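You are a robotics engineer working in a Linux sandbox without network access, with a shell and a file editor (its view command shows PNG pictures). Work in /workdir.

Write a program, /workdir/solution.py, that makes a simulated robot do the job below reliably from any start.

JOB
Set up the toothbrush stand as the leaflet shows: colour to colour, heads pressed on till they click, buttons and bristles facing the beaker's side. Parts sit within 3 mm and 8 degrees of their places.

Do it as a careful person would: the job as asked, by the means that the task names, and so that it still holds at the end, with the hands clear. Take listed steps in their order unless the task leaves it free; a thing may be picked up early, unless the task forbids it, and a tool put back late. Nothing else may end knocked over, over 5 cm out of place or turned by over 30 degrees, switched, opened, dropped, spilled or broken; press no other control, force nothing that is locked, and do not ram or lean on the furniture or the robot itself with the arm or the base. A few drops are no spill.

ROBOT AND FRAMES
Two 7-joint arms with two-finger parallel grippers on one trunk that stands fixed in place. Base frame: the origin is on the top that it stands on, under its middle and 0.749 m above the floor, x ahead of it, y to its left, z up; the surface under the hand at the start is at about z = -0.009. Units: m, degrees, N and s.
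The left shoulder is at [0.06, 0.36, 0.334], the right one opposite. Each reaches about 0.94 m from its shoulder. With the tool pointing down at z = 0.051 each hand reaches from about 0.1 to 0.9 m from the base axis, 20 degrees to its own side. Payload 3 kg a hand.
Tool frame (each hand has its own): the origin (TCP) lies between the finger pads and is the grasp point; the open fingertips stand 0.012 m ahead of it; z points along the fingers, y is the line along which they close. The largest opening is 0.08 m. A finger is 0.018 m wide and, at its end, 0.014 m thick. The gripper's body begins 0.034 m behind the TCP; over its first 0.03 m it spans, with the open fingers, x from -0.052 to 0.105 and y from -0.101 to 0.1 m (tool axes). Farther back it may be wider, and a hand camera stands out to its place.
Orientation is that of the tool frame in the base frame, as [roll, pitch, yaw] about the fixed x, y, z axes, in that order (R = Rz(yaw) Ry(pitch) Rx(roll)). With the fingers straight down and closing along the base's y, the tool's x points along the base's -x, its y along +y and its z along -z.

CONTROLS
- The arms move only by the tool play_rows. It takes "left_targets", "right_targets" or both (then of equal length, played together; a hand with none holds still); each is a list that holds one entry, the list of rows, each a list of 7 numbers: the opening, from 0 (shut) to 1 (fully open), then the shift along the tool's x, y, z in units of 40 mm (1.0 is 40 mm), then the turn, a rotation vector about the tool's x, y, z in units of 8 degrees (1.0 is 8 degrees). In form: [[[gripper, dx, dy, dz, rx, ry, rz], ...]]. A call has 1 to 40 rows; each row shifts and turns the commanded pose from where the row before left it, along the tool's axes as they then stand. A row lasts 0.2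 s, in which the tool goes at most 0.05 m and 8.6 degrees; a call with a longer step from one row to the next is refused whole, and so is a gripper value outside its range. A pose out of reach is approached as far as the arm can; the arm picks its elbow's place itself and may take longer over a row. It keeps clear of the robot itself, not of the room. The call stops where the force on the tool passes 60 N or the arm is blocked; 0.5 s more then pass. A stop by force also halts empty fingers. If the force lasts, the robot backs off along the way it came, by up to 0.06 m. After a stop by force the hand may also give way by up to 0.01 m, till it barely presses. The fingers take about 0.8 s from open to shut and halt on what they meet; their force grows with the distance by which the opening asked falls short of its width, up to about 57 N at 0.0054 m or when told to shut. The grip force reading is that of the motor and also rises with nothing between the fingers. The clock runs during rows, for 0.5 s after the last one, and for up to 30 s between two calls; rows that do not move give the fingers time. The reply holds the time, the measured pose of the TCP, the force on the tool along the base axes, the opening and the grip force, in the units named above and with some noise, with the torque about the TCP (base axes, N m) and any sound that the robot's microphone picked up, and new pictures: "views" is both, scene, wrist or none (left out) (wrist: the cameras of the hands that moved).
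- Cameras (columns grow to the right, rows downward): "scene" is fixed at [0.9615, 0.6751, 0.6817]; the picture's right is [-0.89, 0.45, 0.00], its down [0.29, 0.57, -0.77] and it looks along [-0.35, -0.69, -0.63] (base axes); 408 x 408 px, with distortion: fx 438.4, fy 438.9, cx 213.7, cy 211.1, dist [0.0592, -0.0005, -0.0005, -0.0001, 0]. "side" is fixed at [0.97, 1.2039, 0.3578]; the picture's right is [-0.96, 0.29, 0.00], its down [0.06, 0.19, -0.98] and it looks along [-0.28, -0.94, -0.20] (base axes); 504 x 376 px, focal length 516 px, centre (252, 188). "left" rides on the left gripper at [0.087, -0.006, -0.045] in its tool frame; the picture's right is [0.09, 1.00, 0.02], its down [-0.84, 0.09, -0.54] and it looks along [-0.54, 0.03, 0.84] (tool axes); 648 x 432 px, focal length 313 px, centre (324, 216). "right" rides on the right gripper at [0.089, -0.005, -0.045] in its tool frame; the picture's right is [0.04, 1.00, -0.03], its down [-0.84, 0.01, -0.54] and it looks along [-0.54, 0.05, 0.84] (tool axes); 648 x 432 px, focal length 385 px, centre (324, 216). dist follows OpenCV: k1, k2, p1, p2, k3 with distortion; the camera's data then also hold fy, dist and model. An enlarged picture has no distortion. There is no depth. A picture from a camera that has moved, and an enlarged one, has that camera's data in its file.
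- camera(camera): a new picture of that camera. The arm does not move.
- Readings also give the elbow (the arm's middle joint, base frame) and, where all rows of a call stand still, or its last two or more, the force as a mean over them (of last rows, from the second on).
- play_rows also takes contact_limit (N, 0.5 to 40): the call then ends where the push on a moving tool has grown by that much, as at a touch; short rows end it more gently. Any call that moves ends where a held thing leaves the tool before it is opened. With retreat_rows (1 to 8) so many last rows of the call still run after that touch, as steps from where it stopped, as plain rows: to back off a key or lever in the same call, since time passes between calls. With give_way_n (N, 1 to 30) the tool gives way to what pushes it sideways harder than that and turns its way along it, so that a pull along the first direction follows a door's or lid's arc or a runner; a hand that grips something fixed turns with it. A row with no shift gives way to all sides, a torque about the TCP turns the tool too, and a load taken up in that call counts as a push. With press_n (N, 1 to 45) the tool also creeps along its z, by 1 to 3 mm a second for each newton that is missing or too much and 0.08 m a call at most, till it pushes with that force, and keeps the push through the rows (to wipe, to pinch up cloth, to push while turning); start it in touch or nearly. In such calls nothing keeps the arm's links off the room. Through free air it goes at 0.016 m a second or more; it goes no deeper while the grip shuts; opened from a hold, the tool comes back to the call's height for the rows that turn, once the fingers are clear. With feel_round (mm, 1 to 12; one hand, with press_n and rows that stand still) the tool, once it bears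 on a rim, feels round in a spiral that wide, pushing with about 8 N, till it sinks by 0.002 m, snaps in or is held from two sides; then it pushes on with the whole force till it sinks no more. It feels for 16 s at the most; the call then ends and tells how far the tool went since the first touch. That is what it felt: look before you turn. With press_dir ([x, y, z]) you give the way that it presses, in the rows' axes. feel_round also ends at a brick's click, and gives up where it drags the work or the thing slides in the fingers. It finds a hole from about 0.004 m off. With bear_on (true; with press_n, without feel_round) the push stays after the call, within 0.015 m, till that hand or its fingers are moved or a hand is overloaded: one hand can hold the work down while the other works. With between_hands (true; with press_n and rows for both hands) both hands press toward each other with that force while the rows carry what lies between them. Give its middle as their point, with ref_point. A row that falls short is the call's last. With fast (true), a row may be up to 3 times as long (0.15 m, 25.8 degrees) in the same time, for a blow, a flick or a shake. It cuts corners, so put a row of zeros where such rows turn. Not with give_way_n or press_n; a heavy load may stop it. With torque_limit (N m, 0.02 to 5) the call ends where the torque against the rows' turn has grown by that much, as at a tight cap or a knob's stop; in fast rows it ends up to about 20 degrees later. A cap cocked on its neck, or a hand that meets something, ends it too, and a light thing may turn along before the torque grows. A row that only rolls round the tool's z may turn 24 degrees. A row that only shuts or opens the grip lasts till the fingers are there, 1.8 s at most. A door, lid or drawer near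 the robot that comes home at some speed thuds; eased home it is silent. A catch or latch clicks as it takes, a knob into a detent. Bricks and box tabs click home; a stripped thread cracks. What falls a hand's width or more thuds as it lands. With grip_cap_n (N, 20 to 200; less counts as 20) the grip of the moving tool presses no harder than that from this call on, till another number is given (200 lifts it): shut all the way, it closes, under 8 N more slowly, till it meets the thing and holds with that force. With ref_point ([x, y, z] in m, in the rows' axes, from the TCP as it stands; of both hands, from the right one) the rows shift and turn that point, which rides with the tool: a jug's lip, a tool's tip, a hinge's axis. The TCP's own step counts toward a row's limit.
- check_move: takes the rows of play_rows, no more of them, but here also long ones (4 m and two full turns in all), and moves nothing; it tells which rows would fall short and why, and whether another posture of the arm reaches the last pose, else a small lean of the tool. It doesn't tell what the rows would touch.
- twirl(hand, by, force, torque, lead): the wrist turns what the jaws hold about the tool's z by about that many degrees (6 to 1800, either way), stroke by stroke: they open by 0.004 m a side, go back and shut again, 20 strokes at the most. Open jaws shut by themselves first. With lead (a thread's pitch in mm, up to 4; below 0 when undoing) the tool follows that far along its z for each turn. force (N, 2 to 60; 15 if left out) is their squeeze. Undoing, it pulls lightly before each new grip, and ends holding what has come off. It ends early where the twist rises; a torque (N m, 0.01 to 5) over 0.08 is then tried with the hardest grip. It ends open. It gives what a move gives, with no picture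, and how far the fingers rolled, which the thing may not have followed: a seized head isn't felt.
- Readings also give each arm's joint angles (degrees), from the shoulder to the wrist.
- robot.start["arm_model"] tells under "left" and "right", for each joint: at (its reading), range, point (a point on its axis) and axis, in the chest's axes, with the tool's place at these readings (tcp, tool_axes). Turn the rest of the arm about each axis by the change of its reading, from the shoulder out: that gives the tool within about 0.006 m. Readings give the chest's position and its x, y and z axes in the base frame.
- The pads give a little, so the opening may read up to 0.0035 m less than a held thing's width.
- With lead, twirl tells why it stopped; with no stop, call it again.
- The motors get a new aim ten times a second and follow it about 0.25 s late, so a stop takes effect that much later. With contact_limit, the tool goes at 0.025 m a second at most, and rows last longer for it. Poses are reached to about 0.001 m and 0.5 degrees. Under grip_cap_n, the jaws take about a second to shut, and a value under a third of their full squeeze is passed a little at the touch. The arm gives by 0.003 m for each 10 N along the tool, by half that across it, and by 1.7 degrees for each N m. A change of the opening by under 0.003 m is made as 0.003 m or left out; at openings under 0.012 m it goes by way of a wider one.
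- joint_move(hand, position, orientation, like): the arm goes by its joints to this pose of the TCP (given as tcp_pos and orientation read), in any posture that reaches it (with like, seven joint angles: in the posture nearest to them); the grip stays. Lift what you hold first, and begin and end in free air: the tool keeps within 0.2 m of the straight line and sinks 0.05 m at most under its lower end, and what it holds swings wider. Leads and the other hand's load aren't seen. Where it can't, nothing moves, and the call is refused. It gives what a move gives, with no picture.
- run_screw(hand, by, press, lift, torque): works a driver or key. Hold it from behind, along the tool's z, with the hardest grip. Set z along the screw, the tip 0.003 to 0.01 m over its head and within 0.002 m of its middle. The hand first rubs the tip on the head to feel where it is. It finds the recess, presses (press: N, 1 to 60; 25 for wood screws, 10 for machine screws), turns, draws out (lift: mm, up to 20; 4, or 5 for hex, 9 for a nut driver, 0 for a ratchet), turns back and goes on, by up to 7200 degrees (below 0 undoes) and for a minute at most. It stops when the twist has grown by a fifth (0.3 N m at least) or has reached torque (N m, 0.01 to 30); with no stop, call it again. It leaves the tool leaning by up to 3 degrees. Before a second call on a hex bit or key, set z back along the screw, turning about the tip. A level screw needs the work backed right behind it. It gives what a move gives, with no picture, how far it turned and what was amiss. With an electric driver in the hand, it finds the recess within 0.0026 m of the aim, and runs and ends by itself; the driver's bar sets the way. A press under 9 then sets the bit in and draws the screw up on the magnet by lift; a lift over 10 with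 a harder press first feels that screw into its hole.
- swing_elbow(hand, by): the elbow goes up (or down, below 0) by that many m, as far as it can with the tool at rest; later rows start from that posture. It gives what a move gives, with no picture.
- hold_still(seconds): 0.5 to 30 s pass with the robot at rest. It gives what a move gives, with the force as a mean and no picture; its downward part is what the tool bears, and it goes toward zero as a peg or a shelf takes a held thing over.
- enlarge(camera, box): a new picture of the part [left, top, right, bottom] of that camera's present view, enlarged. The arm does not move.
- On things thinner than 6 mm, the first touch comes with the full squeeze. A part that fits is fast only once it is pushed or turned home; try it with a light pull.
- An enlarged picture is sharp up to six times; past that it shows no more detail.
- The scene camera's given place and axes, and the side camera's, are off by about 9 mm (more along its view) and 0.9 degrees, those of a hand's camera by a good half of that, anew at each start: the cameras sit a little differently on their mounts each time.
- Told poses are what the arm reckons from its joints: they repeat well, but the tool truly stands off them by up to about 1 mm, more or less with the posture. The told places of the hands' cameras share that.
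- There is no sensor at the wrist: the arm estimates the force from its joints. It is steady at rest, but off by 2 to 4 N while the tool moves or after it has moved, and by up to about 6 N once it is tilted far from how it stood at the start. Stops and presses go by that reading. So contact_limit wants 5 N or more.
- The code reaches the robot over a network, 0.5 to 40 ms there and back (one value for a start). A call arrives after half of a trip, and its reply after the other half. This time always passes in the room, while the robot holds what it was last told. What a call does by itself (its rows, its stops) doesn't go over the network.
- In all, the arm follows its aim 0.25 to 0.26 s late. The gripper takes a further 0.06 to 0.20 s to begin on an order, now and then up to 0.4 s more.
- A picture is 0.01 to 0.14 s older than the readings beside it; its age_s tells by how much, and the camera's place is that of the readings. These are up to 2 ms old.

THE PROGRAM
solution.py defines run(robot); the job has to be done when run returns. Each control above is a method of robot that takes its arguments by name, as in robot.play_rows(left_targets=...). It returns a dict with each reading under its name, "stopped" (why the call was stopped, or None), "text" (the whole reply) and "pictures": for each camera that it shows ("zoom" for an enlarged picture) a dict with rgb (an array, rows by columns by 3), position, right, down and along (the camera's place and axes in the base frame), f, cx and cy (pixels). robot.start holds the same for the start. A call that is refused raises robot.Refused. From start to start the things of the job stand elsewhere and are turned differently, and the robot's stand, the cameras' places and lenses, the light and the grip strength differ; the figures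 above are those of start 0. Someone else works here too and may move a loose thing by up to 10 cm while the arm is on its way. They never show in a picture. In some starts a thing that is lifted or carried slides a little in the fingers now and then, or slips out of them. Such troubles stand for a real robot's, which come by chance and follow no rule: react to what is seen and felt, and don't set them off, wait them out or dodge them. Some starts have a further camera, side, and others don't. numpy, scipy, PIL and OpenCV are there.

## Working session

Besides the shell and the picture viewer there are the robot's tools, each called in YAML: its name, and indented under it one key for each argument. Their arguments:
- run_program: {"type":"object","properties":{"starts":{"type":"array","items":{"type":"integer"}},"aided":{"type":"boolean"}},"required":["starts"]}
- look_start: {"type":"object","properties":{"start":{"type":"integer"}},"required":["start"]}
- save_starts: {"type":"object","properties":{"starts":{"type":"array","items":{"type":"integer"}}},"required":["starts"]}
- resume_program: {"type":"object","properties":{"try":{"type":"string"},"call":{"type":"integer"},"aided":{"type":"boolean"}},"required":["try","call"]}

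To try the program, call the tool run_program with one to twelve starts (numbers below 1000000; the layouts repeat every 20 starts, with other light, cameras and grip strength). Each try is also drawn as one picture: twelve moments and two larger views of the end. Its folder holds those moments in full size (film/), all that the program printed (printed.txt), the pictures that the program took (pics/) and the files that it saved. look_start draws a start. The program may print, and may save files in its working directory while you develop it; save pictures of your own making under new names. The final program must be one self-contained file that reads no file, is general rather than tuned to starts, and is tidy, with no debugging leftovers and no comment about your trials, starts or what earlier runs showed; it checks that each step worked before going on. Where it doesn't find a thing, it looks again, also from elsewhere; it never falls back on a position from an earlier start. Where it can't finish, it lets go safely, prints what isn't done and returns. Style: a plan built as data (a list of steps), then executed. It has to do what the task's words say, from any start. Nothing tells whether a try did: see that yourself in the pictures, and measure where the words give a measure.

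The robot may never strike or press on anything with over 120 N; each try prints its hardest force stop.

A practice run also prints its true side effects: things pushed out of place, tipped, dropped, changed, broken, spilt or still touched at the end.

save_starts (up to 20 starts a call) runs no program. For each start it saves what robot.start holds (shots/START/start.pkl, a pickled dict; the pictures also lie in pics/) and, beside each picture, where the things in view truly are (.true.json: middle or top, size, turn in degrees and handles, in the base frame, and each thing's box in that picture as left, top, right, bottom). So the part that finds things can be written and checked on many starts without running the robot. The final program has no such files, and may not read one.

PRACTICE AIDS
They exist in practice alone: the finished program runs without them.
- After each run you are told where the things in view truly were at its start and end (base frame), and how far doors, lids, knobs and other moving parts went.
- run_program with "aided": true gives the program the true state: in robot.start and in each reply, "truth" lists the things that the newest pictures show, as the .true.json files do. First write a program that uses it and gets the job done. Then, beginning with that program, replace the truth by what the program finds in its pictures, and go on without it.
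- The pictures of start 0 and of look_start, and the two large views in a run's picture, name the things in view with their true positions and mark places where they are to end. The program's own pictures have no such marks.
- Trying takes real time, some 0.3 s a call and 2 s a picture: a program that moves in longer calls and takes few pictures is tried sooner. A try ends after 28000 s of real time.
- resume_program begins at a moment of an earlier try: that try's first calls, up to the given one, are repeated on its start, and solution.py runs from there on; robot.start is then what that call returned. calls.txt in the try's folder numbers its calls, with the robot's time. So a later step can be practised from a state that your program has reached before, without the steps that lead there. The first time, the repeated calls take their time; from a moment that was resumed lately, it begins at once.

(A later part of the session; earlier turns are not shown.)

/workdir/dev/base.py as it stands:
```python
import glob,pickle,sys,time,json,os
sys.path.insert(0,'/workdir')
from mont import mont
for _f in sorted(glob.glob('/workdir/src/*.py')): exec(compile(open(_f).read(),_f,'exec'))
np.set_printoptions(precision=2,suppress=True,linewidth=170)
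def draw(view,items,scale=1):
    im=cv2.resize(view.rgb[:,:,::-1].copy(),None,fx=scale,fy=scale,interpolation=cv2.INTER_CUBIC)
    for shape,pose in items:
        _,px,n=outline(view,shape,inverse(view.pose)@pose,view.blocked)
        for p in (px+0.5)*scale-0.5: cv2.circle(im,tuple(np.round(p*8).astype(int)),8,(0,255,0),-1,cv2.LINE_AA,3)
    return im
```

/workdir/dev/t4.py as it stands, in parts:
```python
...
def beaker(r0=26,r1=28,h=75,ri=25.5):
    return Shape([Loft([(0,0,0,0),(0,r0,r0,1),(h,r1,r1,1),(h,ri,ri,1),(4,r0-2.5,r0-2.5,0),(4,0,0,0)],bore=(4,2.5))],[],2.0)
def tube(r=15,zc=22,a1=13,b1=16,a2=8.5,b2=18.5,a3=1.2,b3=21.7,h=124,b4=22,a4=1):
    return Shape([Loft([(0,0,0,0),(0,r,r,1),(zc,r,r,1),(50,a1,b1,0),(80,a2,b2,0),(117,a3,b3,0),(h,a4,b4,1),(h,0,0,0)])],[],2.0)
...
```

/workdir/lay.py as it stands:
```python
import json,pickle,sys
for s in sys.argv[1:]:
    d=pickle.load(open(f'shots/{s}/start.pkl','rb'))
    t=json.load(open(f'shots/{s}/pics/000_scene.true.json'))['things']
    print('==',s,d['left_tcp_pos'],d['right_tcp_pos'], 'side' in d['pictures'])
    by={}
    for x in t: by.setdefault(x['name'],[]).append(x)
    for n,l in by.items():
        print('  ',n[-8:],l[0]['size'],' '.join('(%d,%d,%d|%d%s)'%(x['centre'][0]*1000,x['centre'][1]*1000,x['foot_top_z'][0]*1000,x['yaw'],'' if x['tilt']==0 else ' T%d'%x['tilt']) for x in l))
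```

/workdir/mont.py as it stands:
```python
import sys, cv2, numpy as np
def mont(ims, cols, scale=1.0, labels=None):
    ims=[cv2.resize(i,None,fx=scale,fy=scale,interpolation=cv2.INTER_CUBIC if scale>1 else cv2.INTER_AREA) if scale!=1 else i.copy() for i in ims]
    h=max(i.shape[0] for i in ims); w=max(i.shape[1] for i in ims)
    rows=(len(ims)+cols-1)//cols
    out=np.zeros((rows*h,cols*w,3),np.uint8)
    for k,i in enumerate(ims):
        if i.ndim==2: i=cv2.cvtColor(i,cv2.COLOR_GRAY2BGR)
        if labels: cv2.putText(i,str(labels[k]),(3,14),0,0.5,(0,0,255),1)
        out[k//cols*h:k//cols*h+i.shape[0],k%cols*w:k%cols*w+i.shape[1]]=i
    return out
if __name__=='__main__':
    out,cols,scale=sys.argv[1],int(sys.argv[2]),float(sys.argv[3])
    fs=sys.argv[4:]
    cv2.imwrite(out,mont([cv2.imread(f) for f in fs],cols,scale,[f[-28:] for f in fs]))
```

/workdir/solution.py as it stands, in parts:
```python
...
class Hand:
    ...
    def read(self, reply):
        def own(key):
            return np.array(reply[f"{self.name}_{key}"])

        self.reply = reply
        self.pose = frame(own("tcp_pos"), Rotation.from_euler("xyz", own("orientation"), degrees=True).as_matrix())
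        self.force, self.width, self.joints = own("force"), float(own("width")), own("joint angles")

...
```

run_program:
  starts: [11,12,7,5]
  aided: true

```text
start 11: the program ran to its end; ended at 52 s after 41 calls; force stops 0; side effects: none; picture: runs/006_start11/film.png
truly, at the start (base frame, m): toothbrush stand middle [0.458, -0.059, 0.007], turned 136.0 degrees; toothbrush handle middle [0.623, -0.245, 0.074], turned -85.0 degrees; marker ring middle [0.322, 0.348, -0.003], turned -78.0 degrees; toothbrush handle middle [0.563, -0.28, 0.074], turned -81.0 degrees; marker ring middle [0.345, 0.185, 0.001], turned -175.0 degrees; toothbrush handle middle [0.63, -0.364, 0.074], turned 75.0 degrees; marker ring middle [0.248, 0.304, -0.003], turned -74.0 degrees; toothbrush handle middle [0.67, -0.293, 0.074], turned 21.0 degrees; marker ring middle [0.308, 0.243, 0.001], turned 127.0 degrees; rinsing beaker middle [0.772, -0.282, 0.036], turned -45.0 degrees; travel toothpaste middle [0.2, 0.156, 0.062], turned 147.0 degrees; brush head middle [0.342, 0.087, 0.033], turned 141.0 degrees; brush head middle [0.338, 0.148, 0.033], turned 173.0 degrees; brush head middle [0.276, 0.208, 0.033], turned 110.0 degrees; brush head middle [0.242, 0.232, 0.033], turned 101.0 degrees; handle tray middle [0.664, -0.27, -0.002], turned 118.0 degrees
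truly, at the end (base frame, m): toothbrush stand middle [0.458, -0.059, 0.007], turned 136.0 degrees; toothbrush handle middle [0.623, -0.245, 0.074], turned -85.0 degrees; marker ring middle [0.322, 0.348, -0.003], turned -78.0 degrees; toothbrush handle middle [0.563, -0.28, 0.074], turned -81.0 degrees; marker ring middle [0.345, 0.185, 0.001], turned -175.0 degrees; toothbrush handle middle [0.63, -0.364, 0.074], turned 75.0 degrees; marker ring middle [0.248, 0.304, -0.003], turned -74.0 degrees; toothbrush handle middle [0.67, -0.293, 0.074], turned 21.0 degrees; marker ring middle [0.308, 0.243, 0.001], turned 127.0 degrees; rinsing beaker middle [0.772, -0.282, 0.036], turned -45.0 degrees; travel toothpaste middle [0.2, 0.156, 0.062], turned 147.0 degrees; brush head middle [0.342, 0.087, 0.033], turned 141.0 degrees; brush head middle [0.338, 0.148, 0.033], turned 173.0 degrees; brush head middle [0.276, 0.208, 0.033], turned 110.0 degrees; brush head middle [0.242, 0.232, 0.033], turned 101.0 degrees; leaflet middle [0.315, -0.288, 0.125], turned 132.0 degrees

start 12: the program ran to its end; ended at 54 s after 41 calls; force stops 0; side effects: none; picture: runs/006_start12/film.png
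truly, at the start (base frame, m): toothbrush stand middle [0.476, 0.005, 0.012], turned 97.0 degrees; toothbrush handle middle [0.479, -0.363, 0.074], turned 150.0 degrees; marker ring middle [0.447, 0.225, 0.007], turned 85.0 degrees; toothbrush handle middle [0.447, -0.234, 0.074], turned -96.0 degrees; marker ring middle [0.39, 0.415, 0.003], turned 136.0 degrees; toothbrush handle middle [0.518, -0.349, 0.074], turned 59.0 degrees; marker ring middle [0.475, 0.324, 0.007], turned -116.0 degrees; toothbrush handle middle [0.527, -0.259, 0.074], turned -55.0 degrees; marker ring middle [0.483, 0.379, 0.007], turned 74.0 degrees; rinsing beaker middle [0.624, -0.321, 0.039], turned 100.0 degrees; travel toothpaste middle [0.517, 0.312, 0.013], turned 19.0 degrees; brush head middle [0.505, 0.223, 0.037], turned 104.0 degrees; brush head middle [0.502, 0.261, 0.037], turned 144.0 degrees; brush head middle [0.492, 0.305, 0.037], turned 107.0 degrees; brush head middle [0.44, 0.336, 0.037], turned 110.0 degrees; brush head tray middle [0.493, 0.291, 0.007], turned 112.0 degrees
truly, at the end (base frame, m): toothbrush stand middle [0.476, 0.005, 0.012], turned 97.0 degrees; toothbrush handle middle [0.479, -0.363, 0.074], turned 150.0 degrees; marker ring middle [0.447, 0.225, 0.007], turned 85.0 degrees; toothbrush handle middle [0.447, -0.234, 0.074], turned -96.0 degrees; marker ring middle [0.39, 0.415, 0.003], turned 136.0 degrees; toothbrush handle middle [0.518, -0.349, 0.074], turned 59.0 degrees; marker ring middle [0.475, 0.324, 0.007], turned -116.0 degrees; toothbrush handle middle [0.527, -0.259, 0.074], turned -55.0 degrees; marker ring middle [0.483, 0.379, 0.007], turned 74.0 degrees; rinsing beaker middle [0.624, -0.321, 0.039], turned 100.0 degrees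; travel toothpaste middle [0.517, 0.312, 0.013], turned 19.0 degrees; brush head middle [0.505, 0.223, 0.037], turned 104.0 degrees; brush head middle [0.502, 0.261, 0.037], turned 144.0 degrees; brush head middle [0.492, 0.305, 0.037], turned 107.0 degrees; brush head middle [0.44, 0.336, 0.037], turned 110.0 degrees

start 7: the program ran to its end; ended at 55 s after 41 calls; force stops 0; side effects: none; picture: runs/006_start7/film.png
truly, at the start (base frame, m): toothbrush stand middle [0.513, -0.072, 0.006], turned 80.0 degrees; toothbrush handle middle [0.464, -0.304, 0.069], turned 96.0 degrees; marker ring middle [0.482, 0.179, 0.001], turned 144.0 degrees; toothbrush handle middle [0.526, -0.412, 0.069], turned 71.0 degrees; marker ring middle [0.425, 0.241, 0.001], turned 130.0 degrees; toothbrush handle middle [0.534, -0.31, 0.069], turned 111.0 degrees; marker ring middle [0.518, 0.349, -0.004], turned -16.0 degrees; toothbrush handle middle [0.456, -0.407, 0.069], turned 81.0 degrees; marker ring middle [0.726, 0.332, -0.004], turned -140.0 degrees; rinsing beaker middle [0.592, -0.294, 0.037], turned -3.0 degrees; travel toothpaste middle [0.568, 0.152, 0.058], turned -57.0 degrees; brush head middle [0.511, 0.134, 0.031], turned 41.0 degrees; brush head middle [0.525, 0.189, 0.031], turned 92.0 degrees; brush head middle [0.514, 0.243, 0.031], turned 65.0 degrees; brush head middle [0.557, 0.249, 0.031], turned 91.0 degrees; handle tray middle [0.54, -0.362, -0.002], turned 86.0 degrees
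truly, at the end (base frame, m): toothbrush stand middle [0.513, -0.072, 0.006], turned 80.0 degrees; toothbrush handle middle [0.464, -0.304, 0.069], turned 96.0 degrees; marker ring middle [0.482, 0.179, 0.001], turned 144.0 degrees; toothbrush handle middle [0.526, -0.412, 0.069], turned 71.0 degrees; marker ring middle [0.425, 0.241, 0.001], turned 130.0 degrees; toothbrush handle middle [0.534, -0.31, 0.069], turned 111.0 degrees; marker ring middle [0.518, 0.349, -0.004], turned -16.0 degrees; toothbrush handle middle [0.456, -0.407, 0.069], turned 81.0 degrees; marker ring middle [0.726, 0.332, -0.004], turned -140.0 degrees; rinsing beaker middle [0.592, -0.294, 0.037], turned -3.0 degrees; travel toothpaste middle [0.568, 0.152, 0.058], turned -57.0 degrees; brush head middle [0.511, 0.134, 0.031], turned 41.0 degrees; brush head middle [0.525, 0.189, 0.031], turned 92.0 degrees; brush head middle [0.514, 0.243, 0.031], turned 65.0 degrees; brush head middle [0.557, 0.249, 0.031], turned 91.0 degrees

start 5: the program ran to its end; ended at 55 s after 41 calls; force stops 0; side effects: none; picture: runs/006_start5/film.png
truly, at the start (base frame, m): toothbrush stand middle [0.521, 0.111, 0.012], turned 93.0 degrees; toothbrush handle middle [0.469, -0.172, 0.075], turned 85.0 degrees; marker ring middle [0.42, 0.359, 0.007], turned -24.0 degrees; toothbrush handle middle [0.521, -0.178, 0.075], turned -40.0 degrees; marker ring middle [0.638, 0.345, 0.003], turned 5.0 degrees; toothbrush handle middle [0.441, -0.254, 0.075], turned 115.0 degrees; marker ring middle [0.623, 0.516, 0.003], turned 160.0 degrees; toothbrush handle middle [0.546, -0.232, 0.075], turned -95.0 degrees; marker ring middle [0.396, 0.468, 0.007], turned -66.0 degrees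; rinsing beaker middle [0.622, -0.202, 0.039], turned -40.0 degrees; travel toothpaste middle [0.526, 0.46, 0.064], turned 44.0 degrees; brush head middle [0.463, 0.288, 0.037], turned 13.0 degrees; brush head middle [0.479, 0.334, 0.037], turned 132.0 degrees; brush head middle [0.478, 0.413, 0.037], turned 75.0 degrees; brush head middle [0.453, 0.448, 0.037], turned 89.0 degrees; brush head tray middle [0.479, 0.375, 0.006], turned 85.0 degrees
truly, at the end (base frame, m): toothbrush stand middle [0.521, 0.111, 0.012], turned 93.0 degrees; toothbrush handle middle [0.469, -0.172, 0.075], turned 85.0 degrees; marker ring middle [0.42, 0.359, 0.007], turned -24.0 degrees; toothbrush handle middle [0.521, -0.178, 0.075], turned -40.0 degrees; marker ring middle [0.638, 0.345, 0.003], turned 5.0 degrees; toothbrush handle middle [0.441, -0.254, 0.075], turned 115.0 degrees; marker ring middle [0.623, 0.516, 0.003], turned 160.0 degrees; toothbrush handle middle [0.546, -0.232, 0.075], turned -95.0 degrees; marker ring middle [0.396, 0.468, 0.007], turned -66.0 degrees; rinsing beaker middle [0.622, -0.202, 0.039], turned -40.0 degrees; travel toothpaste middle [0.526, 0.46, 0.064], turned 44.0 degrees; brush head middle [0.463, 0.288, 0.037], turned 13.0 degrees; brush head middle [0.479, 0.334, 0.037], turned 132.0 degrees; brush head middle [0.478, 0.413, 0.037], turned 75.0 degrees; brush head middle [0.453, 0.448, 0.037], turned 89.0 degrees; hand towel middle [0.366, -0.802, 0.407], its own corners [[0.346, -0.636, 0.264], [0.37, -0.961, 0.264], [0.389, -0.969, 0.266], [0.358, -0.648, 0.266]], 9% lying open
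```

```bash
cd /workdir; ls runs; cat runs/*start11/log.txt; python3 -c "
import pickle,glob,cv2
from mont import mont
ims=[]
for f in sorted(glob.glob('runs/*/survey.pkl')):
    L=pickle.load(open(f,'rb'))['log']; ims+=[l['pic']['rgb'][:,:,::-1] for l in L if l['tag']!='cal']
cv2.imwrite('v/a.png',mont(ims[:16],4,0.72))
"
```

```text
002_start2
004_start0
005_start0
006_start11
006_start12
006_start5
006_start7
left [0.438 0.261 0.473] [ 13.2 -12.   -1.7 108.8   5.7 110.5  12.2] [110.9  12.1] 0.00 [-0.6  0.1  0.6]
right [ 0.44  -0.23   0.482] [  8.3 -12.6   6.1 108.1   7.4 107.9  14.8] [107.9  16. ] 0.00 [ 0.2 -0.4 -0.3]
left [0.42 0.5  0.42] [  1.5 -33.2 -18.5 136.1 -10.3  76.2 -11.9] [ 75.  -21.3] 0.00 [-0.3  0.1 -0.6]
right [ 0.42 -0.5   0.42] [ -3.8 -32.6 -14.4 136.3  -7.7  75.7 -13.9] [ 75.  -21.3] 0.00 [-1.3 -0.8  0.3]
left [ 0.351 -0.08   0.252] [ 21.1   2.9  35.5 128.1  -0.6  50.2  75.3] [49.8 73.7] 0.00 [-0.8 -0.5 -0.2]
left [ 0.422 -0.019  0.432] [ 15.    9.5  31.3  91.    3.1 102.6  20.4] [103.2  17.2] 0.00 [-0.5  0.2  0.3]
left [ 0.44  -0.024  0.174] [ 16.5  16.3  29.5 123.6 -10.7  49.1   6.1] [48.2 -1.1] 0.00 [-0.6 -0.2 -0.1]
left [0.495 0.117 0.303] [  2.9  -8.1  24.6 131.9   8.8  54.2 -74.5] [ 54.2 -70.8] 0.00 [-0.   0.3  0.3]
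left [ 0.563 -0.029  0.252] [  11.    22.    30.   104.5  -14.2   56.7 -109.5] [  55.3 -117.7] 0.00 [-0.7 -0.4 -0.7]
left [0.458 0.16  0.356] [   3.2  -23.7   22.7  139.3    7.    57.3 -155.2] [  57.2 -146.6] 0.00 [-0.1  0.2 -0.3]
left [0.334 0.136 0.403] [-13.9 -42.5  53.7 132.1   1.3  90.1 -69.3] [ 96.9 -40.9] 0.00 [ 0.2 -0.1  0.4]
left [0.201 0.097 0.356] [-15.5 -83.3  46.6 150.7  52.7 108.1  45.9] [71.  94.6] 0.56 [-0.1 -0.2  0.7]
left [0.42 0.5  0.42] [-39.3 -32.4  14.6 136.1   8.3  75.9 -29. ] [ 75.  -21.3] 0.00 [ 0.1  0.  -0.1]
right [ 0.363 -0.002  0.261] [  7.6 -11.2  42.6 139.4   6.5  48.6  73.3] [48.3 80.7] 0.16 [-0.1  0.7  0.4]
right [ 0.466 -0.047  0.443] [  5.1  10.3  32.2  88.6   4.3 108.   21.4] [108.8  17.8] 0.00 [ 0.1 -0.2  0. ]
right [ 0.425 -0.08   0.183] [5.400e+00 1.000e-01 3.210e+01 1.426e+02 1.000e-01 3.980e+01 3.000e-01] [39.5  0.4] 0.02 [ 0.2 -0.3  0.4]
right [ 0.441 -0.241  0.312] [  7.  -26.1   7.3 148.7  12.9  55.7 -80.7] [ 55.  -77.4] 0.00 [ 0.2 -0.3  0.7]
right [ 0.547 -0.124  0.261] [  15.     4.5   10.3  123.8    1.8   53.2 -122.8] [  53.3 -123.6] 0.00 [ 0.3  0.3 -0. ]
right [ 0.753 -0.379  0.365] [  -1.1   24.6   -0.3   79.9   -0.9   73.7 -147.7] [  73.2 -147.2] 0.28 [ 0.5 -0.6  0.6]
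right [ 0.648 -0.261  0.411] [ 23.2  19.7  -7.   80.2 -20.5 100.  -49.8] [100.4 -48.7] 0.29 [-0.1 -0.1  0.5]
right [ 0.566 -0.179  0.365] [ 27.2  -2.7  -8.1 116.5   2.   66.9  72.3] [66.8 71.7] 0.00 [0.6 0.1 0.5]
right [ 0.42 -0.5   0.42] [ 18.9 -37.8 -31.7 135.5 -18.9  78.7  -3.2] [ 75.  -21.3] 0.00 [ 0.4  1.4 -0.2]
```

View /workdir/v/a.png

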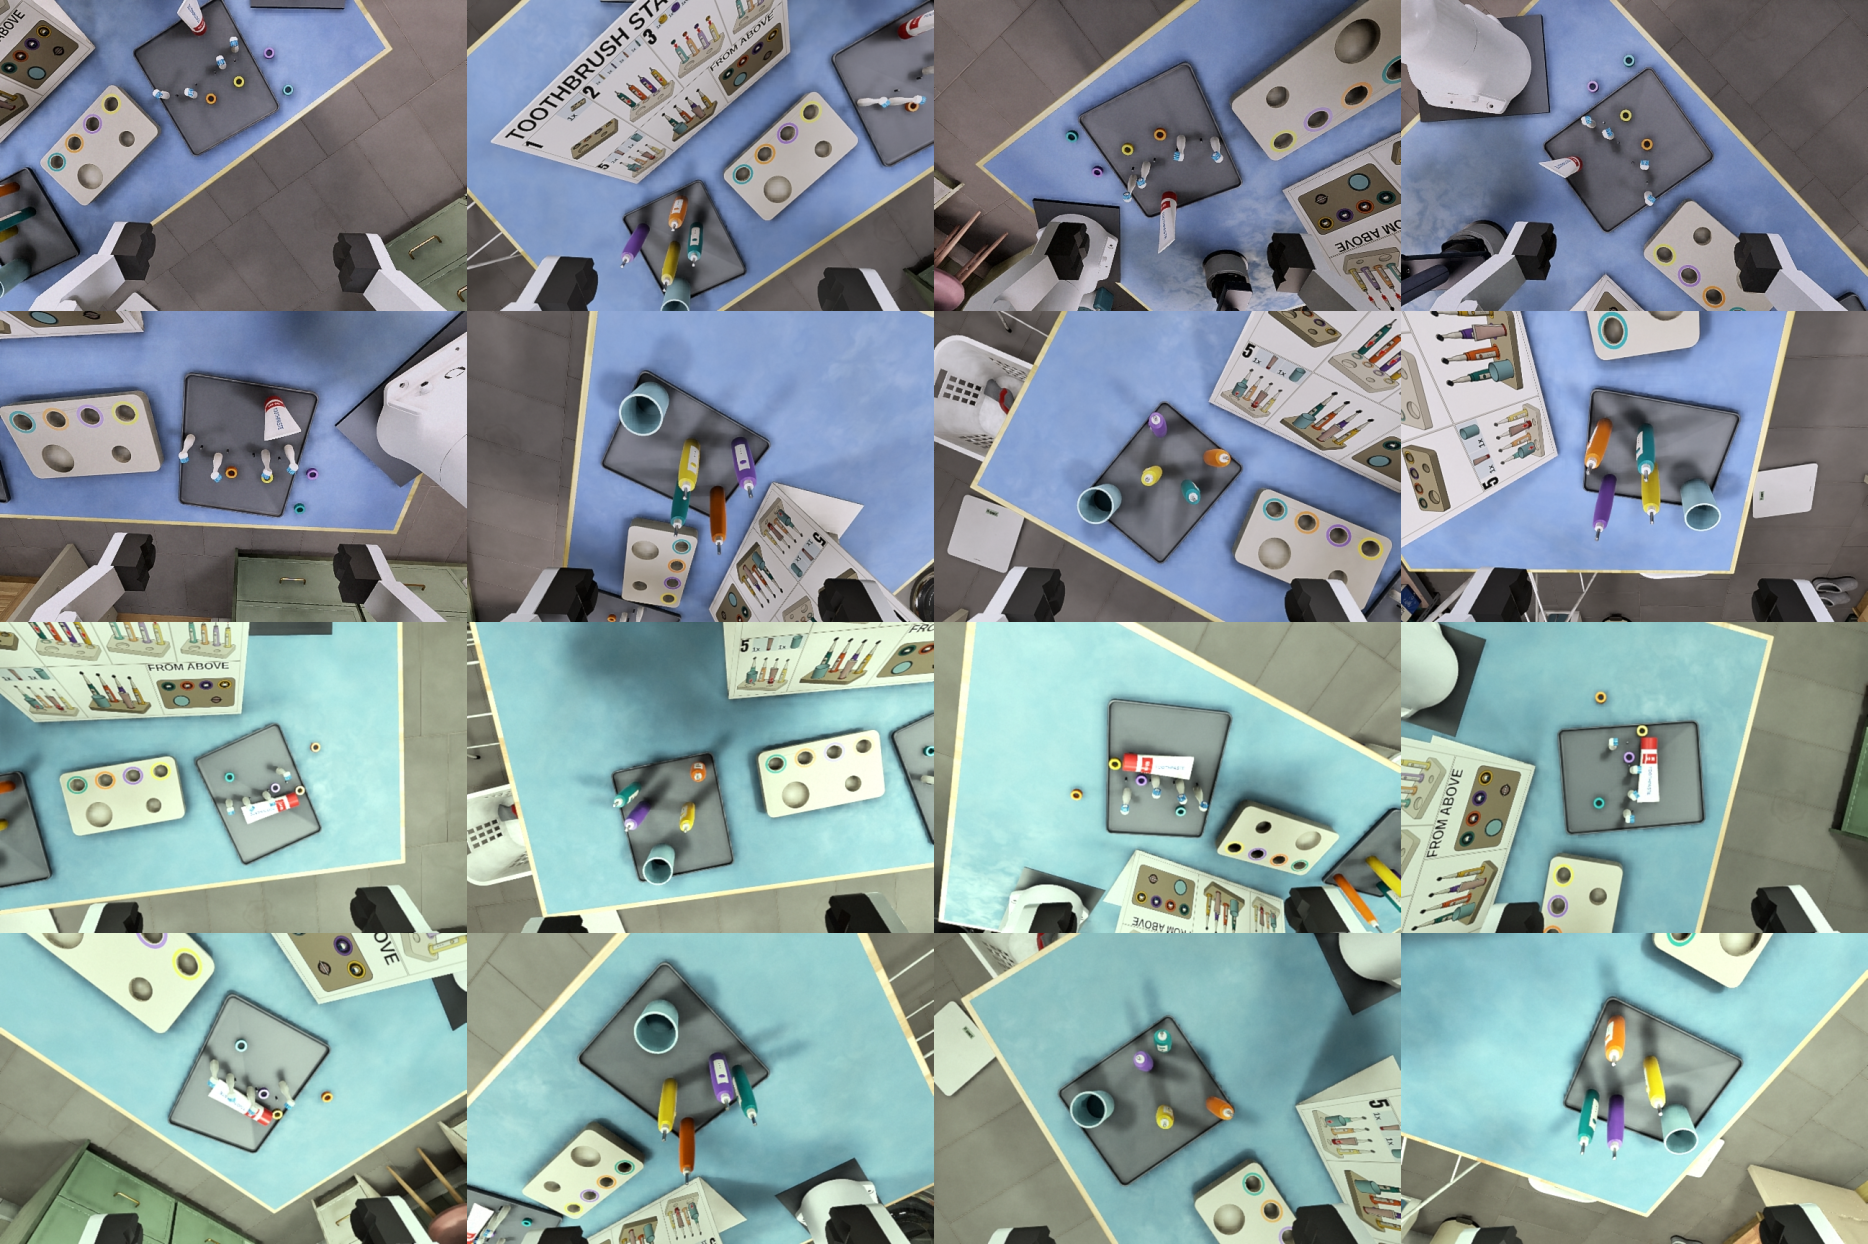

